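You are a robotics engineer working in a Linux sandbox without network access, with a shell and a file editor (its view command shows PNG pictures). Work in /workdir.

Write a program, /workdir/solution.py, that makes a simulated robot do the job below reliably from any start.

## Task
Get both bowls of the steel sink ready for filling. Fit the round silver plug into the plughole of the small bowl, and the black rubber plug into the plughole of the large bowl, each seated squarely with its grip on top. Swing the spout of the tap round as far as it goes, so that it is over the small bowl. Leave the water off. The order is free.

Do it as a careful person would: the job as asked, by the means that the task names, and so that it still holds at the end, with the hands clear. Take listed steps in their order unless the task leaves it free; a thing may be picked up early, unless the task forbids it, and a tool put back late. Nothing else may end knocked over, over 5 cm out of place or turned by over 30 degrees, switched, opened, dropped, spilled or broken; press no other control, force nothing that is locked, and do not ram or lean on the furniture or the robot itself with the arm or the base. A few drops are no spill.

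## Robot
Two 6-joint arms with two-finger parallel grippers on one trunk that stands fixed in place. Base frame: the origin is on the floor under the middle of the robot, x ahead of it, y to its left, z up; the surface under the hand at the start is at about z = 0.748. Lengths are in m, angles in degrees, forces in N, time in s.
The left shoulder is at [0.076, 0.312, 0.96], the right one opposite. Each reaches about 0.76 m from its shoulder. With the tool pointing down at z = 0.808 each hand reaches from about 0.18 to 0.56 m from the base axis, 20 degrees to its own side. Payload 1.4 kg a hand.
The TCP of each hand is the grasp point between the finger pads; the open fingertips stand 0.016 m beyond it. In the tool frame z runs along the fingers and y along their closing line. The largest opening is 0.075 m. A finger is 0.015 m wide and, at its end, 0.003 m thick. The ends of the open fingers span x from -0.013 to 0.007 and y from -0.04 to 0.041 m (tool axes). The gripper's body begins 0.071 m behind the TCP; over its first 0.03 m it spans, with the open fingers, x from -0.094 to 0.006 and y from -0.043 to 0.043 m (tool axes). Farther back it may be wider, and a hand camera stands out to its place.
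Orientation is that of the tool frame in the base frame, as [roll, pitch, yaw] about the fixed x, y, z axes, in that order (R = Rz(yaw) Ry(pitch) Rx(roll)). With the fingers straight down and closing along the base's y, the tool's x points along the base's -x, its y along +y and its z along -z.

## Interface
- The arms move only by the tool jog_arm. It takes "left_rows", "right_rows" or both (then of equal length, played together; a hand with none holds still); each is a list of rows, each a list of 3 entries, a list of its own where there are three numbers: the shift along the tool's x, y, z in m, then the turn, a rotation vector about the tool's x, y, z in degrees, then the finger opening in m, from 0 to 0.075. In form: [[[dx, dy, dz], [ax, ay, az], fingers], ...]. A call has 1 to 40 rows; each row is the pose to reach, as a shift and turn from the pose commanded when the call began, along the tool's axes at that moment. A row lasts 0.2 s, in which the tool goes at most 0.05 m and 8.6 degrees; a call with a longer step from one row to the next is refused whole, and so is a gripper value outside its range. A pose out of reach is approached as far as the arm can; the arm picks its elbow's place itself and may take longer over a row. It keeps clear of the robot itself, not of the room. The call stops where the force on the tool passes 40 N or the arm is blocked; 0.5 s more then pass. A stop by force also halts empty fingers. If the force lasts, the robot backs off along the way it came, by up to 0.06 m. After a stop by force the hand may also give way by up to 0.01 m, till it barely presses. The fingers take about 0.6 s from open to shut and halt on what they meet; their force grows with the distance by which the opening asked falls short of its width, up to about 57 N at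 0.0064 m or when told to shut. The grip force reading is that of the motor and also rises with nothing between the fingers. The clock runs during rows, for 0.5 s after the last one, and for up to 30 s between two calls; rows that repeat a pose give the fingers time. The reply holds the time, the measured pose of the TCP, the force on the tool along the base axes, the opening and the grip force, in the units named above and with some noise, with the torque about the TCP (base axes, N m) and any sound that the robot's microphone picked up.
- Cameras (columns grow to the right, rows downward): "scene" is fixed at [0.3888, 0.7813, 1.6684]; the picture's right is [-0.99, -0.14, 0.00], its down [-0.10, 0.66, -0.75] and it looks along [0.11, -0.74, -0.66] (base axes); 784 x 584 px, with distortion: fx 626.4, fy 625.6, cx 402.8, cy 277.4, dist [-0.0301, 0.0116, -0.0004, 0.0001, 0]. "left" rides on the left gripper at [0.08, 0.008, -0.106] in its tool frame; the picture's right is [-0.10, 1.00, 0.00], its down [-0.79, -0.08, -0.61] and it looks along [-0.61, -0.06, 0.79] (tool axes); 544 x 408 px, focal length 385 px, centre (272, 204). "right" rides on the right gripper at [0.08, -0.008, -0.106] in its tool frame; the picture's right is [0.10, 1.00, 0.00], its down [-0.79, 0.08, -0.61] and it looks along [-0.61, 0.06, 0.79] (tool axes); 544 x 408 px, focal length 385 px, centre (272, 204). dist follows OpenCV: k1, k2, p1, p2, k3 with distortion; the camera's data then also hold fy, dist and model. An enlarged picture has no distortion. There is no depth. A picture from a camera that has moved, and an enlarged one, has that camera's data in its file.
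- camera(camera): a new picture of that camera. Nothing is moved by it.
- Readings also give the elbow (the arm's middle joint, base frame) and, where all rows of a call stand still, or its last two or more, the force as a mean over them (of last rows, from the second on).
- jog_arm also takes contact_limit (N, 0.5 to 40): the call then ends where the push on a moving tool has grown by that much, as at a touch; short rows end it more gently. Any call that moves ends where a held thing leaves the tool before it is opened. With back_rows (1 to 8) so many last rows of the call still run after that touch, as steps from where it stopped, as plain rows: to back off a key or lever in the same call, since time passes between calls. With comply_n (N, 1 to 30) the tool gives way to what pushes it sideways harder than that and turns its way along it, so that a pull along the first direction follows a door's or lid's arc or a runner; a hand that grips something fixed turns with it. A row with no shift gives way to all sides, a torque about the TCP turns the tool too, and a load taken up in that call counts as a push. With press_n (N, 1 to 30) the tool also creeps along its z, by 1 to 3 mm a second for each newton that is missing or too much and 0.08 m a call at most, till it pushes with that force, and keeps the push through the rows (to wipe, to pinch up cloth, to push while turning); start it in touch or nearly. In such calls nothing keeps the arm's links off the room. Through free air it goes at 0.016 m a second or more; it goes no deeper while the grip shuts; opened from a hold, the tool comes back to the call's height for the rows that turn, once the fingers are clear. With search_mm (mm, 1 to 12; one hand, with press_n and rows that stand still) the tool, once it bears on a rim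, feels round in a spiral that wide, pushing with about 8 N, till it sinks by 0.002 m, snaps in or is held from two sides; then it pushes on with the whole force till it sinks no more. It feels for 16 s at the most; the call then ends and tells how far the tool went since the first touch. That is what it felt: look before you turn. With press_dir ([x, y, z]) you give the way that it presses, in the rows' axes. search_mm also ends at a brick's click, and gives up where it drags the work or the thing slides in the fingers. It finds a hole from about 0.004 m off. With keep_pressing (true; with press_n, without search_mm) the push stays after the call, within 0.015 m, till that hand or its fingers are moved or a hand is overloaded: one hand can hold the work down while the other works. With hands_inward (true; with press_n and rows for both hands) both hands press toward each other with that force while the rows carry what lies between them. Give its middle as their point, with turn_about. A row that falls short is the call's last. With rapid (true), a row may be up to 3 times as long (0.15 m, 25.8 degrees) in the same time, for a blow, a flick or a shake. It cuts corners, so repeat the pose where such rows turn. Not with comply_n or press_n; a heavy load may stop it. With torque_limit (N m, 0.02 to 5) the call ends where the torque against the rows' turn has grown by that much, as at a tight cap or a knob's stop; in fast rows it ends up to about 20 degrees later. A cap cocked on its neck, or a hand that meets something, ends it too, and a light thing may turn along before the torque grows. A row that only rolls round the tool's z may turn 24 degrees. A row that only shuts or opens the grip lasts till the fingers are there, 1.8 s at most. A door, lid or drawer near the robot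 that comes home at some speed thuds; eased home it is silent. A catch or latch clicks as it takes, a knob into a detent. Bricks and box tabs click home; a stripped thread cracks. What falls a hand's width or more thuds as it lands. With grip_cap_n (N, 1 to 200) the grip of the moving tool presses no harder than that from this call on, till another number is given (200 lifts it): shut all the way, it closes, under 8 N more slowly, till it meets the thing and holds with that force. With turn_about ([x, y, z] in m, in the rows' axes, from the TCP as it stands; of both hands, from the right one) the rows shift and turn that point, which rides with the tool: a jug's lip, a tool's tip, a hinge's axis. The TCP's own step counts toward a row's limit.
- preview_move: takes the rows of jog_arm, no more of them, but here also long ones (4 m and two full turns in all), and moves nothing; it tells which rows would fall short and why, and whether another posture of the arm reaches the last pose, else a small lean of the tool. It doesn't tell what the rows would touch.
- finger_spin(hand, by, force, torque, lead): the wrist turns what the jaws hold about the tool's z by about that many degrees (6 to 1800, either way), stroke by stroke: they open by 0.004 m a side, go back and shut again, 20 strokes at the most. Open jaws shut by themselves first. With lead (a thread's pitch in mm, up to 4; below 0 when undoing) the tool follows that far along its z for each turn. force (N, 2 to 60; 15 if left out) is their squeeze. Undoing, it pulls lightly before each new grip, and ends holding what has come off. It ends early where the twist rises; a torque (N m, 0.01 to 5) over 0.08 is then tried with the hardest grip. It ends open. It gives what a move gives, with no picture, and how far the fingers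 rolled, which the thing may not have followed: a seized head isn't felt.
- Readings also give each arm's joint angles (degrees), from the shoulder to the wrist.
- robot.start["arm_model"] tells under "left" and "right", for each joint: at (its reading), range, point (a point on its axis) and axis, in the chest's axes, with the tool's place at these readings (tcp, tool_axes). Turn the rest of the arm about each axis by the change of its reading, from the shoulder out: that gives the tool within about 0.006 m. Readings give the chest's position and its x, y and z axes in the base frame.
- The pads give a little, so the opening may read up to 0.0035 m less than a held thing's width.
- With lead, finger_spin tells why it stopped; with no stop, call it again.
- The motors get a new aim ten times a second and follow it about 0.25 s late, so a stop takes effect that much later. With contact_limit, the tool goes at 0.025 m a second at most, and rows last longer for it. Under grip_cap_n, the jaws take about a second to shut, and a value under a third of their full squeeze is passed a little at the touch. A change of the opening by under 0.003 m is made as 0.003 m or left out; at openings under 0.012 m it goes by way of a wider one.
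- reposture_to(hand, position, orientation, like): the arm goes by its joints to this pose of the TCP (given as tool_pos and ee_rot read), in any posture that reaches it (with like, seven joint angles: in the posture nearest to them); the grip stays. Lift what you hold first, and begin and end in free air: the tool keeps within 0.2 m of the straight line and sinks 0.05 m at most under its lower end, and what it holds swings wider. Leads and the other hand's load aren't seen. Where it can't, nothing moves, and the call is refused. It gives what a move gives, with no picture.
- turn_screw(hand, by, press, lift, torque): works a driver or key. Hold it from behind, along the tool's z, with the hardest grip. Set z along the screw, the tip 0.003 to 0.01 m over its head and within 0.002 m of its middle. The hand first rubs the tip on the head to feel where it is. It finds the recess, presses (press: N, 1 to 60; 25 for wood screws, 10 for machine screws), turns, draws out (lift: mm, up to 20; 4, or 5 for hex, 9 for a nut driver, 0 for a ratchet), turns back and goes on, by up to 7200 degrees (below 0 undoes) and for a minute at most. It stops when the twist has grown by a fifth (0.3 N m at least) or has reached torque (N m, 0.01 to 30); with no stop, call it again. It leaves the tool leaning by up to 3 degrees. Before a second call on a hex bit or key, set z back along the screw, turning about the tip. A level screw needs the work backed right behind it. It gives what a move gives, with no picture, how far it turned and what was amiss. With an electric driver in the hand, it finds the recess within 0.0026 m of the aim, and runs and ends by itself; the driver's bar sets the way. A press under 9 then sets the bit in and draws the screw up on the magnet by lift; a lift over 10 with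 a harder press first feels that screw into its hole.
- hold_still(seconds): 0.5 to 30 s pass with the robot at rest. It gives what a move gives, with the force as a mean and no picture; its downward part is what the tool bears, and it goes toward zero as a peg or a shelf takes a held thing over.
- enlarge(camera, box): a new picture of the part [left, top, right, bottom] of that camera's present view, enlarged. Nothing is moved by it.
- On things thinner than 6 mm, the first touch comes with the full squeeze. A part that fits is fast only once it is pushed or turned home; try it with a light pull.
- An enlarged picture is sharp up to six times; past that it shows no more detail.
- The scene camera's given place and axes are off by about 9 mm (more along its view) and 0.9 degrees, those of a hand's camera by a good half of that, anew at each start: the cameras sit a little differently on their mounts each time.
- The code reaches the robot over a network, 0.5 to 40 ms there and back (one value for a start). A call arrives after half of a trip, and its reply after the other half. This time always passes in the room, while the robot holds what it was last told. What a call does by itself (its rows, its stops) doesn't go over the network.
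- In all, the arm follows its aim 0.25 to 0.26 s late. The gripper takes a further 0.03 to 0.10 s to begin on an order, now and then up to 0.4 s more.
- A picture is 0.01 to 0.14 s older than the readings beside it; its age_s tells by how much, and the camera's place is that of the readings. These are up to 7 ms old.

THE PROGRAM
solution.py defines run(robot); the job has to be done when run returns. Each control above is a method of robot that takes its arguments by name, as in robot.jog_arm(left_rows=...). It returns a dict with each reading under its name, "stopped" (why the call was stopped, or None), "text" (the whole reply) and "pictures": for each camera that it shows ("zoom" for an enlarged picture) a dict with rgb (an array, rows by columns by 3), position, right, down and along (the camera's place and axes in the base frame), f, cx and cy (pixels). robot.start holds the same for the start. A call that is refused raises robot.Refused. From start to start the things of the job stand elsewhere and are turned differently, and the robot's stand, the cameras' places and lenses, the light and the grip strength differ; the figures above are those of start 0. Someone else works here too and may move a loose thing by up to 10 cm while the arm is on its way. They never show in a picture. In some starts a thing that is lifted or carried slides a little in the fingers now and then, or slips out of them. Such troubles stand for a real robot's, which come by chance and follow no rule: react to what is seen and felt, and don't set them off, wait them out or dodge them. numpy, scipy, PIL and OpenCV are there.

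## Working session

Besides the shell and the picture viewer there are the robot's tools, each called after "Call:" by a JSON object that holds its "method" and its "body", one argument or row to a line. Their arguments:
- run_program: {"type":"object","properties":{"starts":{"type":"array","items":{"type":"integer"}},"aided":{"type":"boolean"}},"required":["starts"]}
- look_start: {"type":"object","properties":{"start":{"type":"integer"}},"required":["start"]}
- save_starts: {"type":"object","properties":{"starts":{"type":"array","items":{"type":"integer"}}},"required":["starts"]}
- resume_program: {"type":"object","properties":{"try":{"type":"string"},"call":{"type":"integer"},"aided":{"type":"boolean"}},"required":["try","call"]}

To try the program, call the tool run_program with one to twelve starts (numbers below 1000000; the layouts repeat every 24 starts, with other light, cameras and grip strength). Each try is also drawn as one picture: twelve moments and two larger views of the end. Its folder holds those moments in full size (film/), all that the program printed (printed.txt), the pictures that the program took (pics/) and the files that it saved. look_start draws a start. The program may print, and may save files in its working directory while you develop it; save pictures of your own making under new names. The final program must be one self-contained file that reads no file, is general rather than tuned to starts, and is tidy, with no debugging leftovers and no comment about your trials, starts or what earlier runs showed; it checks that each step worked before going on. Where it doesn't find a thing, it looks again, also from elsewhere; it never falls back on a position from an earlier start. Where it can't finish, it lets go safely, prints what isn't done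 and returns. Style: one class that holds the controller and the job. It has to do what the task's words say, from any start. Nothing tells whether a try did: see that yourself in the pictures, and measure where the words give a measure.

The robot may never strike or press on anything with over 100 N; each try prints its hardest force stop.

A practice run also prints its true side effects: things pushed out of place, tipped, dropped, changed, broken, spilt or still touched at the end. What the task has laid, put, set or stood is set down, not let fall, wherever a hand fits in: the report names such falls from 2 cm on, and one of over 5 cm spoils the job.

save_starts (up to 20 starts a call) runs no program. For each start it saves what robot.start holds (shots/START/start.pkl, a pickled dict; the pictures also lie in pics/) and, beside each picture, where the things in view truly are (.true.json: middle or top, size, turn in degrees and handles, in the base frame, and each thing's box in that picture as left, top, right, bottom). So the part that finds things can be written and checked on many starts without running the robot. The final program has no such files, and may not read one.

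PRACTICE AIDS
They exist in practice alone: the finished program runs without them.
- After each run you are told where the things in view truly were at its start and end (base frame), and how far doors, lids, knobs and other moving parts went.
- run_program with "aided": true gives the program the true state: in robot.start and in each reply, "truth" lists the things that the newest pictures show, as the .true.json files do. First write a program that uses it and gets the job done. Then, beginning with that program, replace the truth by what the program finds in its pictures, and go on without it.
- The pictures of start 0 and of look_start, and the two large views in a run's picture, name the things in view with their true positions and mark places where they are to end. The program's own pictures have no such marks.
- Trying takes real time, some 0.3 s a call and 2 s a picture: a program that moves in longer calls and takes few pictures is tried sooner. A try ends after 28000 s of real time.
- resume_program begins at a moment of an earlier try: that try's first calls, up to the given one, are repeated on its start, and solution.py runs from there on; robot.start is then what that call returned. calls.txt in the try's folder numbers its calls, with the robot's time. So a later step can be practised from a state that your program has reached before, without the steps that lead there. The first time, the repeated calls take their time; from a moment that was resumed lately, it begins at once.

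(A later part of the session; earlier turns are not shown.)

```bash
cd /workdir; ls; ls dev; cat dev/vis.py; cat dev/kin.py
```

```text
dev
pics
runs
shots
solution.py
start0
summ.py
__pycache__
cams.pkl
cams2.pkl
common.py
ctl.py
fing.py
kin.py
ov.py
plugm.py
pnp.py
sinkfit.py
sinkfit2.py
tapm.py
tile.py
vis.py
import cv2
import numpy as np
from scipy.spatial.transform import Rotation

UP = np.array([0.0, 0.0, 1.0])


def turn(rotvec):
    return cv2.Rodrigues(np.asarray(rotvec, float))[0]


def unit(v):
    return v / np.maximum(np.linalg.norm(v, axis=-1, keepdims=True), 1e-12)


def make_view(pic):
    """A picture with its camera model; "axes" has right, down and along as columns."""
    u, _, vt = np.linalg.svd(np.column_stack([pic["right"], pic["down"], pic["along"]]))
    rgb = np.asarray(pic["rgb"])
    return {"origin": np.array(pic["position"], float), "axes": u @ vt,
            "f": np.array([pic["f"], pic.get("fy", pic["f"])]),
            "c": np.array([pic["cx"], pic["cy"]]) - 0.5,
            "k": np.array(pic.get("dist", np.zeros(5)), float)[:2],
            "rgb": rgb, "log": np.log(rgb.astype(np.float32) + 10.0),
            "free": np.ones(rgb.shape[:2], np.uint8), "slopes": {}}


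def project(view, points):
    local = (points - view["origin"]) @ view["axes"]
    xy = local[..., :2] / np.maximum(local[..., 2:], 1e-3)
    r2 = np.minimum((xy * xy).sum(-1, keepdims=True), 1.0)
    return xy * (1 + view["k"][0] * r2 + view["k"][1] * r2 * r2) * view["f"] + view["c"]


def sample(image, uv):
    """Values of an image at pixel positions of any shape; zero outside it."""
    flat = np.clip(uv.reshape(-1, 2), -9, 9999).astype(np.float32)
    grid = np.resize(flat, (len(flat) // 1024 + 1, 1024, 2))
    out = cv2.remap(image, grid, None, cv2.INTER_LINEAR)
    return out.reshape((-1,) + image.shape[2:])[:len(flat)].reshape(uv.shape[:-1] + image.shape[2:])


def slopes(view, blur):
    """Brightness gradient and colour structure tensor: gx, gy, xx - yy, 2 xy, xx + yy, usable."""
    blur = round(max(blur, 0.8), 1)
    if blur not in view["slopes"]:
        smooth = cv2.GaussianBlur(view["log"], (0, 0), blur)
        grey = smooth.mean(2, keepdims=True)
        smooth = grey + 1.5 * (smooth - grey)
        gx, gy = (cv2.Sobel(smooth, cv2.CV_32F, a, 1 - a, scale=blur / 8) for a in (1, 0))
        usable = cv2.erode(view["free"], np.ones((int(2 * blur) * 2 + 1,) * 2, np.uint8), borderValue=0)
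        layers = [gx, gy, gx * gx - gy * gy, 2 * gx * gy, gx * gx + gy * gy]
        view["slopes"][blur] = np.dstack([a.mean(2) * usable for a in layers] + [usable.astype(np.float32)])
    return view["slopes"][blur]


def normals_of(view, points, tangents):
    uv = project(view, points)
    along = unit(project(view, points + 1e-4 * tangents) - uv)
    return uv, np.stack([along[..., 1], -along[..., 0]], -1)


def agreement(field, uv, normals, dark):
    """How well an edge runs through each outline point (-1 to 1), and whether the point is in sight."""
    s = np.concatenate([sample(np.ascontiguousarray(field[..., a:a + 3]), uv) for a in (0, 3)], -1)
    nx, ny = normals[..., 0], normals[..., 1]
    level = s[..., 4] + 0.012 ** 2
    aligned = (s[..., 2] * (nx * nx - ny * ny) + s[..., 3] * 2 * nx * ny) / level
    outward = (s[..., 0] * nx + s[..., 1] * ny) / np.sqrt(level)
    return np.where(dark, outward * np.abs(outward) ** 2, aligned), s[..., 5]


def fit_outline(view, outline, move, spread, reaches):
    """Pulls a model's outline onto the picture's edges.

    outline(x) gives the model's points, tangents and dark-inside flags, move(x, points) places them,
    and spread holds the prior deviations of the parameters x about zero."""
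    x = np.zeros(len(spread))
    for reach in reaches:
        points, tangents, dark = outline(x)
        placed = move(x, points)
        uv, normals = normals_of(view, placed, move(x, points + tangents) - placed)
        steps = np.linspace(-2.5, 2.5, 21) * max(reach, 1.0)
        field = slopes(view, 0.8 if reach < 2.5 else 1.5)
        at = uv[:, None] + steps[:, None] * normals[:, None]
        match, seen = agreement(field, at, normals[:, None], dark[:, None])
        strength = sample(np.ascontiguousarray(field[..., 4]), at) ** 0.2 * np.maximum(match, 0)
        peak = np.zeros_like(strength)
        mid = strength[:, 1:-1]
        peak[:, 1:-1] = mid * (mid >= strength[:, :-2]) * (mid > strength[:, 2:])
        best = np.clip((peak * np.exp(-0.5 * (steps / reach) ** 2)).argmax(1), 1, len(steps) - 2)
        rows = np.arange(len(uv))
        a, b, c = (strength[rows, best + d] for d in (-1, 0, 1))
        target = steps[best] + (steps[1] - steps[0]) * np.clip(0.5 * (c - a) / (2 * b - a - c + 1e-9), -0.5, 0.5)
        trust = (peak[rows, best] > 0) * np.maximum(match[rows, best], 0) ** 2 * (seen.min(1) > 0.99)
        jac = np.stack([((project(view, move(x + 1e-5 * e, points)) - uv) * normals).sum(1) / 1e-5
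                        for e in np.eye(len(x))], 1)
        step = np.zeros_like(x)
        for _ in range(4):
            weight = trust / (1 + ((target - jac @ step) / (0.7 * reach)) ** 2) / (2 * reach) ** 2
            step = np.linalg.solve(jac.T @ (jac * weight[:, None]) + np.diag(spread ** -2.0),
                                   jac.T @ (weight * target) - x / spread ** 2)
        x = x + step
    points, tangents, dark = outline(x)
    placed = move(x, points)
    uv, normals = normals_of(view, placed, move(x, points + tangents) - placed)
    match, seen = agreement(slopes(view, 1.0), uv, normals, dark)
    return x, match.sum() / max(seen.sum(), 1.0), seen.mean()


def along_path(corners, step, closed=False):
    """Evenly spaced points and unit tangents along a polyline."""
    corners = np.vstack([corners, corners[:1]]) if closed else np.asarray(corners, float)
    run = np.r_[0, np.cumsum(np.linalg.norm(np.diff(corners, axis=0), axis=1))]
    at = np.arange(step / 2, run[-1], step)
    leg = np.searchsorted(run, at) - 1
    tangents = unit(corners[leg + 1] - corners[leg])
    return corners[leg] + tangents * (at - run[leg])[:, None], tangents


def rounded_box(x0, x1, y0, y1, radius, z):
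    arcs = []
    for quarter, (x, y) in enumerate([(x1 - radius, y1 - radius), (x0 + radius, y1 - radius),
                                      (x0 + radius, y0 + radius), (x1 - radius, y0 + radius)]):
        a = (quarter + np.linspace(0, 1, 9)) * np.pi / 2
        arcs.append(np.column_stack([x + radius * np.cos(a), y + radius * np.sin(a), np.full(9, z)]))
    return np.vstack(arcs)


def ring(radius, z, count=32):
    a = np.arange(count) * 2 * np.pi / count
    return np.column_stack([radius * np.cos(a), radius * np.sin(a), np.full(count, z)])


def silhouette(view, parts, place, step):
    """Outline of a union of convex parts (point sets in the model's frame), as model points and tangents."""
    hulls = []
    for part in parts:
        uv = project(view, place(part)).astype(np.float32)
        order = cv2.convexHull(uv, returnPoints=False)[:, 0]
        hulls.append((part[order], uv[order]))
    points, tangents = [], []
    for i, (corners, _) in enumerate(hulls):
        p, t = along_path(corners, step, closed=True)
        uv = project(view, place(p))
        keep = np.ones(len(p), bool)
        for _, other in hulls[:i] + hulls[i + 1:]:
            side, rel = np.roll(other, -1, 0) - other, uv[:, None] - other
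            keep &= (side[:, 0] * rel[..., 1] - side[:, 1] * rel[..., 0]).min(1) < 0
        points.append(p[keep])
        tangents.append(t[keep])
    return np.vstack(points), np.vstack(tangents)
import numpy as np
from scipy.spatial.transform import Rotation as Rot
RANGE=np.array([[-148,173],[-88,118],[2,175],[-88,88],[2,178],[-118,118]],float)
def pose_R(yaw,lean,roll=0):
    """fingers lean forward from straight down by lean, heading yaw"""
    return (Rot.from_euler('z',yaw,degrees=True)*Rot.from_euler('y',180-lean,degrees=True)*Rot.from_euler('z',roll,degrees=True)).as_matrix()
def ik(hand,p,R):
    base=np.array([0.06,0.3 if hand=='left' else -0.3,0.96])
    W=p+R@np.array([-0.044,0,-0.1666])-base
    q1=np.arctan2(W[1],W[0]); er=np.array([np.cos(q1),np.sin(q1),0]); et=np.array([-er[1],er[0],0]); ez=np.array([0,0,1.])
    z=R[:,2]
    q6=np.arcsin(z@et)
    s=np.arctan2(z@er,z@ez)%(2*np.pi)
    a=np.sin(s)*er+np.cos(s)*ez
    x0=np.cos(s)*er-np.sin(s)*ez
    y0=np.cross(z,x0)
    q7=np.arctan2(R[:,0]@y0,R[:,0]@x0)
    V=W-0.074*a
    r=V@er-0.02; h=V[2]; d=np.hypot(r,h)
    l1,l2=0.264,0.2522
    c=np.clip((d*d+l1*l1-l2*l2)/(2*d*l1),-1,1)
    e1=np.arctan2(h,r)+np.arccos(c)
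    E=np.array([l1*np.cos(e1),l1*np.sin(e1)])
    e2=np.arctan2(h-E[1],r-E[0])
    q2=90-np.degrees(e1); q4=103.77-q2-np.degrees(e2); q5=np.degrees(s)-q2-q4
    return np.array([np.degrees(q1),q2,q4,q5,90+np.degrees(q6),np.degrees(q7)]),d, base+er*(0.02+E[0])+ez*E[1], base+V
if 0:
    from common import *
    for i in [0,4,14]:
        s,th=load(i)
        for h in ['left','right']:
            R=Rot.from_euler('xyz',s[h+'_ee_rot'],degrees=True).as_matrix()
            q,d,E,V=ik(h,np.array(s[h+'_tool_pos']),R)
            print(q.round(1),s[h+'_joint angles'],round(d,3),E.round(3),s[h+'_elbow'])
    for i in range(24):
        s,th=load(i); o=np.array(th['large bowl plughole']['top'])
        out=[]
        for h,p in [('left',np.array(th['plug']['centre'])+[0,0,.01]),('left',o+[-.03,.405,.022]),('right',np.array(th['large bowl plug']['centre'])+[0,0,.015]),('right',o+[0,0,.043])]:
            b=np.array([0.06,0.3 if h=='left' else -0.3]); yaw=np.degrees(np.arctan2(p[1]-b[1],p[0]-b[0]))
            for lean in range(0,90):
                if ik(h,p,pose_R(yaw,lean))[1]<0.505: break
            out.append((int(yaw),lean))
        print(i,out)
def fk(hand,q):
    q1,q2,q4,q5,q6,q7=np.radians(q)
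    base=np.array([0.06,0.3 if hand=='left' else -0.3,0.96])
    er=np.array([np.cos(q1),np.sin(q1),0]); et=np.array([-er[1],er[0],0]); ez=np.array([0,0,1.])
    d=lambda a:np.sin(a)*er+np.cos(a)*ez
    s=q2+q4+q5
    W=base+0.02*er+0.264*d(q2)+0.2522*d(q2+q4-np.radians(13.77))+0.074*d(s)
    z=np.cos(q6-np.pi/2)*d(s)+np.sin(q6-np.pi/2)*et
    x0=d(s+np.pi/2); y0=np.cross(z,x0); x=np.cos(q7)*x0+np.sin(q7)*y0
    R=np.column_stack([x,np.cross(z,x),z])
    return W-R@np.array([-0.044,0,-0.1666]),R
```

```bash
cd /workdir/dev; cat common.py; cat sinkfit.py; cat fing.py; cat plugm.py
```

```text
import pickle, json, numpy as np, cv2
def load(i):
    s=pickle.load(open(f'/workdir/shots/{i}/start.pkl','rb'))
    th={}
    for c in ['scene','left','right']:
        for t in json.load(open(f'/workdir/shots/{i}/pics/000_{c}.true.json'))['things']:
            th.setdefault(t['name'],t)
    return s,th
def project(p,P):
    P=np.asarray(P,float)
    d=P-np.asarray(p['position'])
    z=d@np.asarray(p['along']); x=d@np.asarray(p['right'])/z; y=d@np.asarray(p['down'])/z
    if 'dist' in p:
        k1,k2,p1,p2,k3=p['dist']; r2=x*x+y*y
        g=1+k1*r2+k2*r2*r2+k3*r2**3
        x,y=x*g+2*p1*x*y+p2*(r2+2*x*x), y*g+p1*(r2+2*y*y)+2*p2*x*y
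    return np.stack([p['f']*x+p['cx'],p.get('fy',p['f'])*y+p['cy']],-1)
def ray(p,uv):
    uv=np.asarray(uv,float)
    x=(uv[...,0]-p['cx'])/p['f']; y=(uv[...,1]-p['cy'])/p.get('fy',p['f'])
    if 'dist' in p:
        k1,k2,p1,p2,k3=p['dist']; x0,y0=x,y
        for _ in range(6):
            r2=x*x+y*y; g=1+k1*r2+k2*r2*r2+k3*r2**3
            x,y=(x0-2*p1*x*y-p2*(r2+2*x*x))/g,(y0-p1*(r2+2*y*y)-2*p2*x*y)/g
    return x[...,None]*np.asarray(p['right'])+y[...,None]*np.asarray(p['down'])+np.asarray(p['along'])
def hit(p,uv,z):
    r=ray(p,uv); o=np.asarray(p['position'])
    return o+r*((z-o[2])/r[...,2])[...,None]
def rectify(p,org,z,xr,yr,res):
    xs=np.arange(xr[1],xr[0],-res); ys=np.arange(yr[1],yr[0],-res)
    X,Y=np.meshgrid(xs,ys,indexing='ij')
    uv=project(p,np.stack([X+org[0],Y+org[1],np.full_like(X,z)],-1)).astype(np.float32)
    return cv2.remap(p['rgb'],uv[...,0],uv[...,1],cv2.INTER_CUBIC)
def grid(im,xr,yr,res,step=0.05):
    im=im.copy()
    for x in np.arange(np.ceil(xr[0]/step)*step,xr[1],step):
        r=int(round((xr[1]-x)/res)); cv2.putText(im,f'{x:.2f}',(0,r),0,0.4,(255,255,0),1)
        for y in np.arange(np.ceil(yr[0]/step)*step,yr[1],step):
            c=int(round((yr[1]-y)/res)); cv2.drawMarker(im,(c,r),(0,255,0),cv2.MARKER_CROSS,5)
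    for y in np.arange(np.ceil(yr[0]/step)*step,yr[1],step):
        c=int(round((yr[1]-y)/res)); cv2.putText(im,f'{y:.2f}',(c-14,12),0,0.35,(255,255,0),1)
    return im
def save(path,im): cv2.imwrite(path,np.ascontiguousarray(im[...,::-1]) if im.ndim==3 else im)
from common import load, save, grid
from vis import *
import pickle
RIM=0.155
def sink_edges():
    paths=[along_path(rounded_box(-.19,.19,-.205,.205,.09,RIM),.01,True),along_path(rounded_box(-.19,.13,.245,.535,.07,RIM),.01,True),
           along_path(rounded_box(-.222,.285,-.25,.93,.09,RIM),.015,True)]
    for k in range(11):
        paths.append(along_path([[-.17+.0375*k,.57,RIM],[-.17+.0375*k,.87,RIM]],.04))
    return np.vstack([p for p,t in paths]),np.vstack([t for p,t in paths])
def rect(view,org,z,xr,yr,res,img=None):
    xs=np.arange(xr[1],xr[0],-res); ys=np.arange(yr[1],yr[0],-res)
    X,Y=np.meshgrid(xs,ys,indexing='ij')
    return sample(view['rgb'] if img is None else img,project(view,np.stack([X+org[0],Y+org[1],np.full_like(X,z)],-1)))
if __name__=='__main__':
    P,T=sink_edges(); out={}
    for i in range(24):
        s,th=load(i); v=make_view(s['pictures']['scene']); o=np.array(th['large bowl plughole']['top'])
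        g=np.stack(np.meshgrid(np.arange(.45,.8,.006),np.arange(-.6,.05,.006),[.748],indexing='ij'),-1).reshape(-1,3)
        uv,n=normals_of(v,g[:,None]+P,T)
        m,seen=agreement(slopes(v,2.0),uv,n,False)
        sc=m.sum(1)/len(P); b=g[sc.argmax()]
        far=np.linalg.norm(g-b,axis=1)>0.025
        c=v['origin']
        mv=lambda x,p:(p+b-c)@turn(x[3:]).T+c+x[:3]
        x,q,seen=fit_outline(v,lambda x:(P,T,np.zeros(len(P),bool)),mv,np.array([.02,.02,.01,.015,.015,.02]),[5,5,4,4,3,3,2,2,1.5,1.5])
        print(i,((b-o)*1000).round(0),sc.max().round(2),sc[far].max().round(2),((mv(x,np.zeros(3))-o)*1000).round(0),np.degrees(x[3:]).round(1),round(q,2),seen.round(2))
        R=turn(x[3:]); out[i]=(R.T@(-x[:3])+c-b,R.T@v['axes'])
    pickle.dump(out,open('cams.pkl','wb'))
    xr=(-0.27,0.38); yr=(-0.35,1.05); res=0.001; ims=[]
    for z in [RIM,0]:
        A=[]
        for i in range(24):
            s,th=load(i); v=make_view(s['pictures']['scene']); v['origin'],v['axes']=out[i]
            A.append(rect(v,[0,0],z,xr,yr,res))
        ims.append(grid(np.median(A,0).astype(np.uint8),xr,yr,res))
    for p in P: cv2.circle(ims[0],(int((yr[1]-p[1])/res),int((xr[1]-p[0])/res)),1,(255,0,0),-1)
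    save('/tmp/t.png',np.vstack(ims))
from sinkfit import *
from scipy.optimize import least_squares
def toolview(pic,read,h):
    v=make_view(pic); R=Rotation.from_euler('xyz',read[h+'_ee_rot'],degrees=True).as_matrix()
    v['origin']=R.T@(v['origin']-read[h+'_tool_pos']); v['axes']=R.T@v['axes']; return v
V=[]
for h in ['left','right']:
    vs=[toolview(load(i)[0]['pictures'][h],load(i)[0],h) for i in range(24)]
    print(h,np.mean([v['origin'] for v in vs],0).round(4),np.std([v['origin'] for v in vs],0).round(4),np.mean([v['axes'] for v in vs],0).T.round(4),np.std([v['axes'] for v in vs],0).max().round(4),[v['f'][0] for v in vs][:8])
    V+=vs
L=pickle.load(open('../runs/005_start0/log.pkl','rb'))
v=toolview(L[3]['pic'],L[3]['read'],'left')
def bp(uv,ax,val):
    r=v['axes']@np.r_[(np.array(uv)-v['c'])/v['f'],1]; return v['origin']+r*(val-v['origin'][ax])/r[ax]
v['origin']=v['origin']+v['axes'][:,2]*0.001
A=np.array([bp((40,293),0,.006),bp((119,219),0,.006),bp((158,170),0,.006),bp((164,171),1,-.0375),bp((172,195),1,-.0375),bp((173,245),1,-.0375),bp((170,350),1,-.0375)])
print(A.round(4))
F=A*[1,-1,1]
F[:,1]=np.abs(F[:,1])
def model(F,step=None):
    cnt=[14,12,2,6,10,14]; P=[];T=[]
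    for sgn in (-1,1):
        G=F*[1,sgn,1]
        for k,n in enumerate(cnt):
            a=(np.arange(n)+.5)/n; P.append(G[k]+a[:,None]*(G[k+1]-G[k])); T.append(np.tile(unit(G[k+1]-G[k])*-sgn,(n,1)))
    return np.vstack(P),np.vstack(T)
def fit(v,F):
    P,T=model(F); c=v['origin']
    g=np.stack(np.meshgrid(np.arange(-.014,.0141,.001),np.arange(-.014,.0141,.001),np.arange(-.016,.0161,.002),indexing='ij'),-1).reshape(-1,3)@v['axes'].T
    uv,n=normals_of(v,g[:,None]+P,T); m,seen=agreement(slopes(v,2.0),uv,n,False); b=g[m.sum(1).argmax()]
    mv=lambda x,p:(p+b)@turn(x[3:]).T+x[:3]
    x,q,seen=fit_outline(v,lambda x:(P,T,np.zeros(len(P),bool)),mv,np.array([.005]*3+[.008]*3),[3,3,2,2,1.5,1,1])
    return b,x,q,mv
for it in range(4):
    rows=[];rhs=[];offs=[];qs=[]
    for v in V:
        b,x,q,mv=fit(v,F); qs.append(q)
        if q<.55: continue
        offs.append(np.r_[mv(x,np.zeros(3)),x[3:]])
        P,T=model(F); uv,n=normals_of(v,mv(x,P),mv(x,P+T)-mv(x,P)); st=np.linspace(-3,3,25)
        s=sample(np.ascontiguousarray(slopes(v,.8)[...,4]),uv[:,None]+st[:,None]*n[:,None]); k=s.argmax(1); ok=(k>0)&(k<24)&(s.max(1)>.03**2)
        J=np.stack([((project(v,mv(x,model(F+1e-5*e.reshape(-1,3))[0]))-uv)*n).sum(1)/1e-5 for e in np.eye(21)],1)
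        Jc=np.stack([((project(v,mv(x+1e-5*e,P))-uv)*n).sum(1)/1e-5 for e in np.eye(6)],1)
        w=ok/(1+st[k]**2)**.5; J*=w[:,None]; Jc*=w[:,None]; r=st[k]*w
        Q=np.eye(len(r))-Jc@np.linalg.solve(Jc.T@Jc+np.diag([1/.005**2]*3+[1/.008**2]*3),Jc.T)
        rows.append(J.T@Q@J); rhs.append(J.T@Q@r)
    pri=np.full((7,3),.002); pri[3,1]=pri[4,1]=1e-6
    d=np.linalg.solve(sum(rows)+np.diag(pri.ravel()**-2),sum(rhs)); F=F+d.reshape(-1,3)
    offs=np.array(offs); m=offs.mean(0); F[:,[0,2]]+=m[[0,2]]
    print(len(offs),np.round(np.sort(qs)[[0,1,2,5,10,24]],2),(m*1000).round(1),(offs.std(0)*1000).round(1),(np.abs(offs).max(0)*1000).round(1))
print(F.round(4).tolist())
from sinkfit import *
def lathe_outline(view, parts, place, step=0.002):
    hulls=[]
    for dark,prof in parts:
        part=np.vstack([ring(r,z,48) for r,z in prof])
        uv=project(view,place(part)).astype(np.float32); order=cv2.convexHull(uv,returnPoints=False)[:,0]
        hulls.append((part[order],uv[order],dark,order))
    P=[];T=[];D=[];I=[]
    for i,(corners,_,dark,order) in enumerate(hulls):
        p,t=along_path(corners,step,True); uv=project(view,place(p)); keep=np.ones(len(p),bool)
        for j,(_,other,od,_) in enumerate(hulls):
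            if j>i or (j<i and dark):
                side,rel=np.roll(other,-1,0)-other,uv[:,None]-other
                keep&=(side[:,0]*rel[...,1]-side[:,1]*rel[...,0]).min(1)<0
        P.append(p[keep]);T.append(t[keep]);D.append(np.full(keep.sum(),dark))
    return np.vstack(P),np.vstack(T),np.concatenate(D)
SIL=[(False,[(.0335,0),(.034,.0035),(.006,.008)]),(False,[(.005,.008),(.005,.018)]),(False,[(.006,.018),(.0098,.021),(.0098,.025),(.007,.027)])]
BLK=[(True,[(.033,0),(.0352,.012),(.012,.022)]),(False,[(.0135,.022),(.0155,.024),(.0135,.026)]),(True,[(.008,.026),(.011,.048),(.009,.056)])]
def fitplug(v,parts,g0,R0=np.eye(3),rng=.02):
    P,T,D=lathe_outline(v,parts,lambda p:p+g0)
    g=g0+np.stack(np.meshgrid(np.arange(-rng,rng,.0015),np.arange(-rng,rng,.0015),np.arange(-.012,.0121,.003),indexing='ij'),-1).reshape(-1,3)
    uv,n=normals_of(v,g[:,None]+P,T); px=v['f'][0]*.001/np.linalg.norm(g0-v['origin']); m,seen=agreement(slopes(v,px),uv,n,D); b=g[m.sum(1).argmax()]
    mv=lambda x,p:p@turn([x[3],x[4],0]).T+b+x[:3]
    x,q,seen=fit_outline(v,lambda x:lathe_outline(v,parts,lambda p:mv(x,p),.0015),mv,np.array([.01]*3+[.06]*2),np.array([2.5,2.5,2,2,1.5,1.5,1,1,.7,.7,.5])*px)
    return x,q,mv
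if __name__=='__main__':
  L5=pickle.load(open('../runs/005_start0/log.pkl','rb')); L4=pickle.load(open('../runs/004_start0/log.pkl','rb'))
  Pp=np.array([.491,.348,.906]); B=np.array([.712,-.34,.748])
  sets={'s':(SIL,[(L5[5],Pp),(L5[7],Pp),(L4[4],Pp),(L4[3],Pp)]),'b':(BLK,[(L5[17],B),(L5[12],B),(L4[18],B),(L5[22],B)])}
  ims=[]
  for name,(parts,views) in sets.items():
    vs=[(make_view(e['pic']),g) for e,g in views]
    shape=[len(p) for d,p in parts]; prm=np.array([rz for d,p in parts for rz in p])
    def mk(prm):
        k=np.cumsum([0]+shape); return [(parts[i][0],prm[k[i]:k[i+1]]) for i in range(len(parts))]
    for it in range(5):
        H=0;G=0
        for v,g in vs:
            x,q,mv=fitplug(v,mk(prm),g); P,T,D=lathe_outline(v,mk(prm),lambda p:mv(x,p),.0008)
            px=v['f'][0]*.001/np.linalg.norm(g-v['origin'])
            uv,n=normals_of(v,mv(x,P),mv(x,P+T)-mv(x,P)); st=np.linspace(-1.3,1.3,25)*px
            at=uv[:,None]+st[:,None]*n[:,None]; m,_=agreement(slopes(v,.8),at,n[:,None],D[:,None])
            s=sample(np.ascontiguousarray(slopes(v,.8)[...,4]),at)*np.maximum(m,0); k=s.argmax(1); ok=(k>0)&(k<24)&(s.max(1)>.02**2)
            rz=np.stack([np.hypot(P[:,0],P[:,1]),P[:,2]],1); d=np.linalg.norm(rz[:,None]-prm,axis=2)+1e-5; W=1/d**1; W[d>np.sort(d,1)[:,1:2]]=0; W/=W.sum(1,keepdims=True)
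            er=unit(P*[1,1,0]); dr=((project(v,mv(x,P+1e-5*er))-uv)*n).sum(1)/1e-5; dz=((project(v,mv(x,P+1e-5*UP))-uv)*n).sum(1)/1e-5
            J=np.stack([W*dr[:,None],W*dz[:,None]],-1).reshape(len(P),-1)
            Jc=np.stack([((project(v,mv(x+1e-5*e,P))-uv)*n).sum(1)/1e-5 for e in np.eye(5)],1)
            w=ok/(1+(st[k]/px*2)**2)**.5/px; J*=w[:,None]; Jc*=w[:,None]; r=st[k]*w
            Q=np.eye(len(r))-Jc@np.linalg.solve(Jc.T@Jc+np.diag([1e4]*3+[1/.05**2]*2),Jc.T); H=H+J.T@Q@J; G=G+J.T@Q@r
            if it==4:
                print(name,((mv(x,np.zeros(3))-g)*1000).round(1),np.degrees(x[3:]).round(1),round(q,2))
                c=project(v,mv(x,np.array([0,0,.012 if name=='s' else .026]))); z=5.5/px; M=np.array([[z,0,240-z*c[0]],[0,z,240-z*c[1]]])
                im=cv2.warpAffine((255*(v['rgb']/255)**.7).astype(np.uint8),M,(480,480),flags=cv2.INTER_CUBIC)
                for u in uv[::2]: cv2.circle(im,tuple((M@np.r_[u,1]).round().astype(int)),1,(0,255,0),-1)
                ims.append(im)
        pri=np.full(prm.shape,.001); pri[0,1]=pri[1,0]=pri[-1,1]=1e-6
        prm=prm+np.linalg.solve(H+np.diag(pri.ravel()**-2),G).reshape(-1,2)
    print(prm.round(4).tolist())
  save('/tmp/t.png',np.vstack([np.hstack(ims[:4]),np.hstack(ims[4:])]))
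```

```bash
cd /workdir/dev; cat ctl.py; cat pnp.py; cat sinkfit2.py; cat ../solution.py; cat ../runs/006_start0/printed.txt | head -60
```

```text
import numpy as np, pickle, json
from scipy.spatial.transform import Rotation as Rot
from kin import *
class Ctl:
    def __init__(s,robot):
        s.r=robot; s.last=robot.start; s.log=[]
        s.cmd={h:s.meas(h) for h in ['left','right']}
        s.open={'left':0.075,'right':0.075}
        s.truth={t['name']:t for t in robot.start.get('truth',[])} if not isinstance(robot.start.get('truth'),dict) else robot.start['truth']
    def meas(s,h):
        return np.array(s.last[h+'_tool_pos']),Rot.from_euler('xyz',s.last[h+'_ee_rot'],degrees=True).as_matrix()
    def rep(s,h,tag=''):
        p,R=s.meas(h); pc,Rc=s.cmd[h]
        print(tag,h,'t',s.last['time_s'],'p',p.round(4),'p-cmd',((p-pc)*1000).round(1),'rot',Rot.from_matrix(R@Rc.T).as_rotvec(degrees=True).round(1),'F',s.last[h+'_ft_force'],'w',s.last[h+'_grip_width'],s.last[h+'_grip_force'],s.last['stopped'],[v for k,v in s.last.items() if 'reach' in k])
    def goto(s,h,p,R,speed=0.03,turn=5,hold=1,**kw):
        p0,R0=s.cmd[h]; p=np.array(p,float)
        d=R0.T@(p-p0); w=Rot.from_matrix(R0.T@R).as_rotvec(degrees=True)
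        n=int(max(1,np.ceil(np.linalg.norm(d)/speed),np.ceil(np.linalg.norm(w)/turn)))
        rows=[[list(d*k/n),list(w*k/n),s.open[h]] for k in list(range(1,n+1))+[n]*hold]
        s.last=s.r.jog_arm(**{h+'_rows':rows},**kw); s.cmd[h]=(p,R); s.rep(h)
        return s.last
    def grip(s,h,w,**kw):
        s.open[h]=w
        s.last=s.r.jog_arm(**{h+'_rows':[[[0,0,0],[0,0,0],w]]*3},**kw); s.rep(h,'grip')
    def shot(s,c,tag='',box=None):
        r=s.r.camera(camera=c) if box is None else s.r.enlarge(camera=c,box=box)
        p=r['pictures'][c if box is None else 'zoom']
        s.log.append(dict(tag=tag,cam=c,pic=p,read={k:v for k,v in s.last.items() if k not in('pictures','text')},truth=r.get('truth')))
        return p
    def dump(s): pickle.dump(s.log,open('log.pkl','wb'))
def heading(h,p):
    return np.degrees(np.arctan2(p[1]-(0.3 if h=='left' else -0.3),p[0]-0.06))
from common import *
from scipy.optimize import least_squares
from scipy.spatial.transform import Rotation as Rot
L=pickle.load(open('../runs/005_start0/log.pkl','rb'))
H=np.array([0.585,-0.305,0.748])
for e in L[13:24]:
    p=e['pic']; g=cv2.cvtColor(p['rgb'],cv2.COLOR_RGB2GRAY)
    n,lab,st,cen=cv2.connectedComponentsWithStats((g<110).astype(np.uint8))
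    c0=project(p,H)
    d=np.array([cen[k] for k in range(1,n) if 100<st[k,4]<900 and np.linalg.norm(cen[k]-c0)<90])
    if len(d)!=6: print(len(d)); continue
    w=hit(p,d,0.748); a=np.round((np.degrees(np.arctan2(*(w-w.mean(0))[:,1::-1].T))-30)/60)*60+30
    M=0.02*np.stack([np.cos(np.radians(a)),np.sin(np.radians(a)),0*a],1)
    f=lambda x:(project(p,H+x[:3]+Rot.from_rotvec(x[3:]).apply(M))-d).ravel()
    r=least_squares(f,np.zeros(6))
    f2=lambda x:f(np.r_[x[:3],0,0,x[3]])
    r2=least_squares(f2,np.zeros(4))
    print(e['read']['right_tool_pos'],(r.x[:3]*1000).round(1),np.degrees(r.x[3:]).round(1),np.abs(r.fun).max().round(2),'|',(r2.x[:3]*1000).round(1),np.abs(r2.fun).max().round(2), np.sqrt(st[[k for k in range(1,n) if 100<st[k,4]<900],4]/np.pi).round(1)[:2])
from sinkfit import *
cams=pickle.load(open('cams.pkl','rb'))
def circ(c,r,z,n): return along_path(ring(r,z)+[c[0],c[1],0],2*np.pi*r/n,True)
def dots(c): return [circ(np.array(c)+.02*np.array([np.cos(a),np.sin(a)]),.0045,0,8) for a in np.radians(np.arange(30,390,60))]
out={}
for i in range(24):
    s,th=load(i); v=make_view(s['pictures']['scene']); o=np.array(th['large bowl plughole']['top'])
    v['origin'],v['axes']=cams[i]; v['origin']=v['origin']+[0,.012,0]
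    D=dots([0,0])+dots([-.03,.405])
    A=[circ(np.array(th['plug']['centre'])-o,.034,.158+.003,60)]
    B=np.array(th['large bowl plug']['centre'])-o; B[2]=0
    K=[silhouette(v,[np.vstack([ring(.033,0),ring(.0355,.012),ring(.012,.022)])+B,np.vstack([ring(.008,.026),ring(.011,.048),ring(.009,.056)])+B],lambda p:p,.005)]
    Lns=[along_path([[x,-.15,z],[x,.8,z]],.03) for x,z in[(.28,RIM),(.236,RIM),(-.222,RIM)]]
    Bw=[along_path(rounded_box(-.19,.19,-.2,.2,.09,RIM),.03,True),along_path(rounded_box(-.19,.13,.26,.55,.07,RIM),.03,True)]
    al=D+K+A+Lns+Bw
    P=np.vstack([p for p,t in al]); T=np.vstack([t for p,t in al]); nd=sum(len(p) for p,t in D); nk=len(K[0][0])
    dark=np.arange(len(P))<nd+nk
    T[:nd]*=-1
    c=v['origin']; mv=lambda x,p:(p-c)@turn(x[3:]).T+c+x[:3]
    x,q,seen=fit_outline(v,lambda x:(P,T,dark),mv,np.array([.02,.02,.02,.015,.015,.02]),[4,4,3,3,2,2,1.5,1.5,1,1,1])
    R=turn(x[3:]); out[i]=(R.T@(-x[:3])+c,R.T@v['axes'])
    v['origin'],v['axes']=out[i]
    uv,n=normals_of(v,P,T); m,_=agreement(slopes(v,1),uv,n,dark)
    print(i,m[:48].mean().round(2),m[48:96].mean().round(2),m[nd:nd+nk].mean().round(2),m[nd+nk:nd+nk+60].mean().round(2),((out[i][0]+o-s['pictures']['scene']['position'])*1000).round(0))
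pickle.dump(out,open('cams2.pkl','wb'))
xr=(-0.27,0.38); yr=(-0.3,1.02); res=0.0007; ims=[]
for z,sel in [(RIM,[0,1,2,6,7,8,9,10,11,12,14,15,16,18,19,20,21,22]),(RIM,[3,4,5,13,17,23])]:
    A=[]
    for i in sel:
        s,th=load(i); v=make_view(s['pictures']['scene']); v['origin'],v['axes']=out[i]
        a=rect(v,[0,0],z,xr,yr,res).astype(np.float32); a[a.sum(2)==0]=np.nan; A.append(a)
    ims.append(grid((255*(np.nan_to_num(np.nanmean(A,0))/255)**.7).astype(np.uint8),xr,yr,res)[80:-30])
save('/tmp/t.png',np.vstack(ims))
import sys, os, pickle
sys.path.insert(0,'/workdir/dev')
import numpy as np
from ctl import *
def run(robot):
    c=Ctl(robot); T=c.truth
    H=np.array(T['large bowl plughole']['top']); h='right'
    p,R=c.meas(h)
    c.goto(h,[p[0]+0.02,p[1],max(p[2],1.03)],pose_R(0,25))
    c.goto(h,[.52,H[1],.99],pose_R(0,25))
    c.goto(h,[.57,H[1],.89],pose_R(0,25))
    c.rep=lambda *a:None
    q0=ik(h,*c.cmd[h])[0]; out=[]
    def step(dq):
        c.goto(h,*fk(h,q0+dq),hold=1)
        qm=ik(h,*c.meas(h))[0]; out.append((dq,qm-q0,c.last[h+'_ft_force']))
        print(np.round(dq,1),(qm-q0).round(2),c.last[h+'_ft_force'],c.last['stopped'] or '')
    for j in [1,2]:
        for a in [.5,1,1.5,2,3,2.5,2,1.5,1,.5,0,-1,-2,-1,0,3,-2,0]:
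            step(np.eye(6)[j]*a)
    for a in [.5,1,2,3,2.5,2,1.5,1,0,-1,-2,-1,0,3,-2,0]:
        step(np.array([1,0,0,1,1,1.])*a)
    pickle.dump(out,open('fr.pkl','wb'))
 right t 1.9 p [ 0.5168 -0.3025  1.0215] p-cmd [-1.1  0.1 -8.5] rot [-0.   1.2 -0. ] F [-0.3, 0.3, -1.3] w 0.0749 0.0 None []
 right t 3.1 p [ 0.5212 -0.304   0.9845] p-cmd [ 1.2  1.  -5.5] rot [ 0.   0.7 -0.2] F [6.2, 0.5, 2.0] w 0.0749 0.1 None []
 right t 4.7 p [ 0.5689 -0.3048  0.8945] p-cmd [-1.1  0.2  4.5] rot [-0.  -0.2 -0.2] F [-2.1, -0.3, 0.1] w 0.0749 0.2 None []
[0.  0.5 0.  0.  0.  0. ] [-0.01 -0.38  0.06  0.02 -0.08  0.17] [-0.5, 0.1, 0.8] 
[0. 1. 0. 0. 0. 0.] [ 0.04  0.32 -0.03  0.01 -0.1   0.21] [-3.7, -0.4, 1.0] 
[0.  1.5 0.  0.  0.  0. ] [ 0.07  0.5   0.14 -0.14 -0.12  0.25] [-1.4, -0.4, 1.3] 
[0. 2. 0. 0. 0. 0.] [ 0.04  1.05  0.2  -0.05 -0.11  0.21] [-1.2, 0.1, -0.1] 
[0. 3. 0. 0. 0. 0.] [-0.    1.88  0.18  0.04 -0.04  0.26] [-1.2, -0.1, 0.7] 
[0.  2.5 0.  0.  0.  0. ] [ 0.03  1.85  0.23  0.02 -0.01  0.2 ] [-1.8, 0.3, 0.4] 
[0. 2. 0. 0. 0. 0.] [ 0.05  1.89  0.05  0.26 -0.02  0.22] [0.3, 0.4, 0.2] 
[0.  1.5 0.  0.  0.  0. ] [ 0.03  1.85  0.07  0.18 -0.01  0.2 ] [0.8, -0.6, 0.0] 
[0. 1. 0. 0. 0. 0.] [-0.02  1.93 -0.03 -0.   -0.03  0.25] [2.8, -0.5, -1.0] 
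[0.  0.5 0.  0.  0.  0. ] [ 0.17  1.1   0.45 -0.36 -0.22  0.24] [4.8, -0.3, -1.3] 
[0. 0. 0. 0. 0. 0.] [ 0.01  1.17  0.18  0.05 -0.1   0.19] [1.2, 0.4, -2.6] 
[-0. -1. -0. -0. -0. -0.] [ 0.14 -0.1   0.04  0.06 -0.2   0.21] [0.2, 0.5, -1.2] 
[-0. -2. -0. -0. -0. -0.] [-0.01 -1.03  0.11  0.02 -0.07  0.17] [2.5, -0.1, -0.6] 
[-0. -1. -0. -0. -0. -0.] [ 0.08 -0.95 -0.01  0.16 -0.19 -0.01] [-3.4, -0.7, -1.1] 
[0. 0. 0. 0. 0. 0.] [ 0.   -0.83  0.33 -0.3  -0.04  0.1 ] [0.1, 1.3, 1.0] 
[0. 3. 0. 0. 0. 0.] [ 0.03  2.3   0.12 -0.02 -0.03  0.02] [1.7, -0.1, 1.9] 
[-0. -2. -0. -0. -0. -0.] [ 0.04 -1.13  0.55 -0.22 -0.01  0.04] [-0.1, -0.3, -2.2] 
[0. 0. 0. 0. 0. 0.] [ 0.03 -1.03  0.57 -0.54 -0.01  0.03] [-1.8, 0.1, 2.1] 
[0.  0.  0.5 0.  0.  0. ] [-0.04 -0.66  0.77 -0.3   0.08  0.05] [-3.7, 0.4, -0.3] 
[0. 0. 1. 0. 0. 0.] [ 0.01 -0.67  1.38 -0.42  0.09  0.01] [1.8, 0.0, 1.5] 
[0.  0.  1.5 0.  0.  0. ] [ 0.04 -0.72  2.02 -0.5   0.07  0.04] [1.8, 0.8, 1.6] 
[0. 0. 2. 0. 0. 0.] [ 0.03 -0.69  2.56 -0.57  0.08  0.02] [0.5, 0.1, 1.2] 
[0. 0. 3. 0. 0. 0.] [ 0.07 -0.74  3.23 -0.49  0.06  0.05] [1.5, -0.5, 1.0] 
[0.  0.  2.5 0.  0.  0. ] [ 0.04 -0.74  3.23 -0.49  0.06  0.03] [-2.5, -0.3, -0.5] 
[0. 0. 2. 0. 0. 0.] [ 0.01 -0.55  2.68 -0.23  0.04  0.09] [-3.0, -0.2, 0.0] 
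[0.  0.  1.5 0.  0.  0. ] [-0.02 -0.55  2.42 -0.17  0.05  0.06] [-2.4, -0.2, -0.4] 
[0. 0. 1. 0. 0. 0.] [ 0.01 -0.54  1.54 -0.11  0.09  0.  ] [0.3, 0.4, 0.2] 
[0.  0.  0.5 0.  0.  0. ] [ 0.03 -0.54  1.42 -0.28  0.08  0.03] [-1.6, -1.0, 0.1] 
[0. 0. 0. 0. 0. 0.] [ 0.02 -0.46  0.71 -0.15  0.09  0.02] [-4.7, 0.6, -1.3] 
[-0. -0. -1. -0. -0. -0.] [ 0.01 -0.42 -0.51 -0.07  0.1   0.02] [1.4, -0.3, 0.4] 
[-0. -0. -2. -0. -0. -0.] [-0.04 -0.32 -1.35  0.17  0.09  0.06] [-3.4, 0.1, -1.3] 
[-0. -0. -1. -0. -0. -0.] [ 0.06 -0.39 -0.89 -0.12  0.09  0.06] [-2.2, -0.7, 0.8] 
[0. 0. 0. 0. 0. 0.] [ 0.02 -0.32  0.22 -0.29  0.09  0.02] [-4.9, -0.3, -0.5] 
[0. 0. 3. 0. 0. 0.] [-0.05 -0.46  2.57 -0.11  0.16  0.04] [-0.4, 0.9, 0.7] 
[-0. -0. -2. -0. -0. -0.] [ 0.12 -0.45 -0.97 -0.37 -0.04  0.12] [-3.9, -0.3, -1.6] 
[0. 0. 0. 0. 0. 0.] [ 0.01 -0.48  0.56 -0.68  0.    0.01] [-2.4, 1.0, -0.4] 
[0.5 0.  0.  0.5 0.5 0.5] [ 0.2  -0.44  0.45  0.09  0.49  0.46] [-1.7, -0.9, -0.3] 
[1. 0. 0. 1. 1. 1.] [ 0.92 -0.44  0.44  0.88  0.68  0.92] [2.5, -0.1, 0.2] 
[2. 0. 0. 2. 2. 2.] [ 1.97 -0.38  0.45  1.59  1.5   1.8 ] [-0.1, -0.8, -0.6] 
[3. 0. 0. 3. 3. 3.] [ 2.92 -0.34  0.35  2.65  2.69  2.88] [-4.1, -0.4, -0.9] 
[2.5 0.  0.  2.5 2.5 2.5] [ 2.66 -0.4   0.51  2.48  2.63  2.54] [-2.8, 0.5, -0.7] 
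[2. 0. 0. 2. 2. 2.] [ 2.18 -0.37  0.38  2.11  2.22  2.28] [-4.0, 0.4, -0.5] 
[1.5 0.  0.  1.5 1.5 1.5] [ 1.71 -0.31  0.16  1.81  1.87  1.66] [-3.0, 0.3, -0.2] 
[1. 0. 0. 1. 1. 1.] [ 1.16 -0.44  0.42  1.    1.29  1.33] [0.8, 0.6, 1.2] 
[0. 0. 0. 0. 0. 0.] [ 0.16 -0.49  0.59 -0.3   0.29  0.24] [2.4, 1.2, 0.6] 
[-1. -0. -0. -1. -1. -1.] [-0.79 -0.42  0.52 -0.82 -0.81 -0.8 ] [-1.6, 0.9, -0.9] 
[-2. -0. -0. -2. -2. -2.] [-1.98 -0.39  0.47 -1.95 -1.44 -1.85] [-1.9, 0.8, -0.5] 
[-1. -0. -0. -1. -1. -1.] [-1.27 -0.34  0.34 -1.44 -1.12 -1.13] [1.6, -0.2, 0.0] 
[0. 0. 0. 0. 0. 0.] [-0.17 -0.45  0.54 -0.89 -0.22 -0.15] [0.9, -0.8, 0.2] 
[3. 0. 0. 3. 3. 3.] [ 3.01 -0.42  0.45  2.23  2.82  2.77] [2.4, -0.3, 0.8] 
[-2. -0. -0. -2. -2. -2.] [-2.06 -0.37  0.68 -2.38 -1.49 -1.74] [2.7, 0.3, 2.4] 
[0. 0. 0. 0. 0. 0.] [-0.27 -0.36  0.59 -0.74 -0.03 -0.33] [-0.9, 0.4, -0.2] 
```

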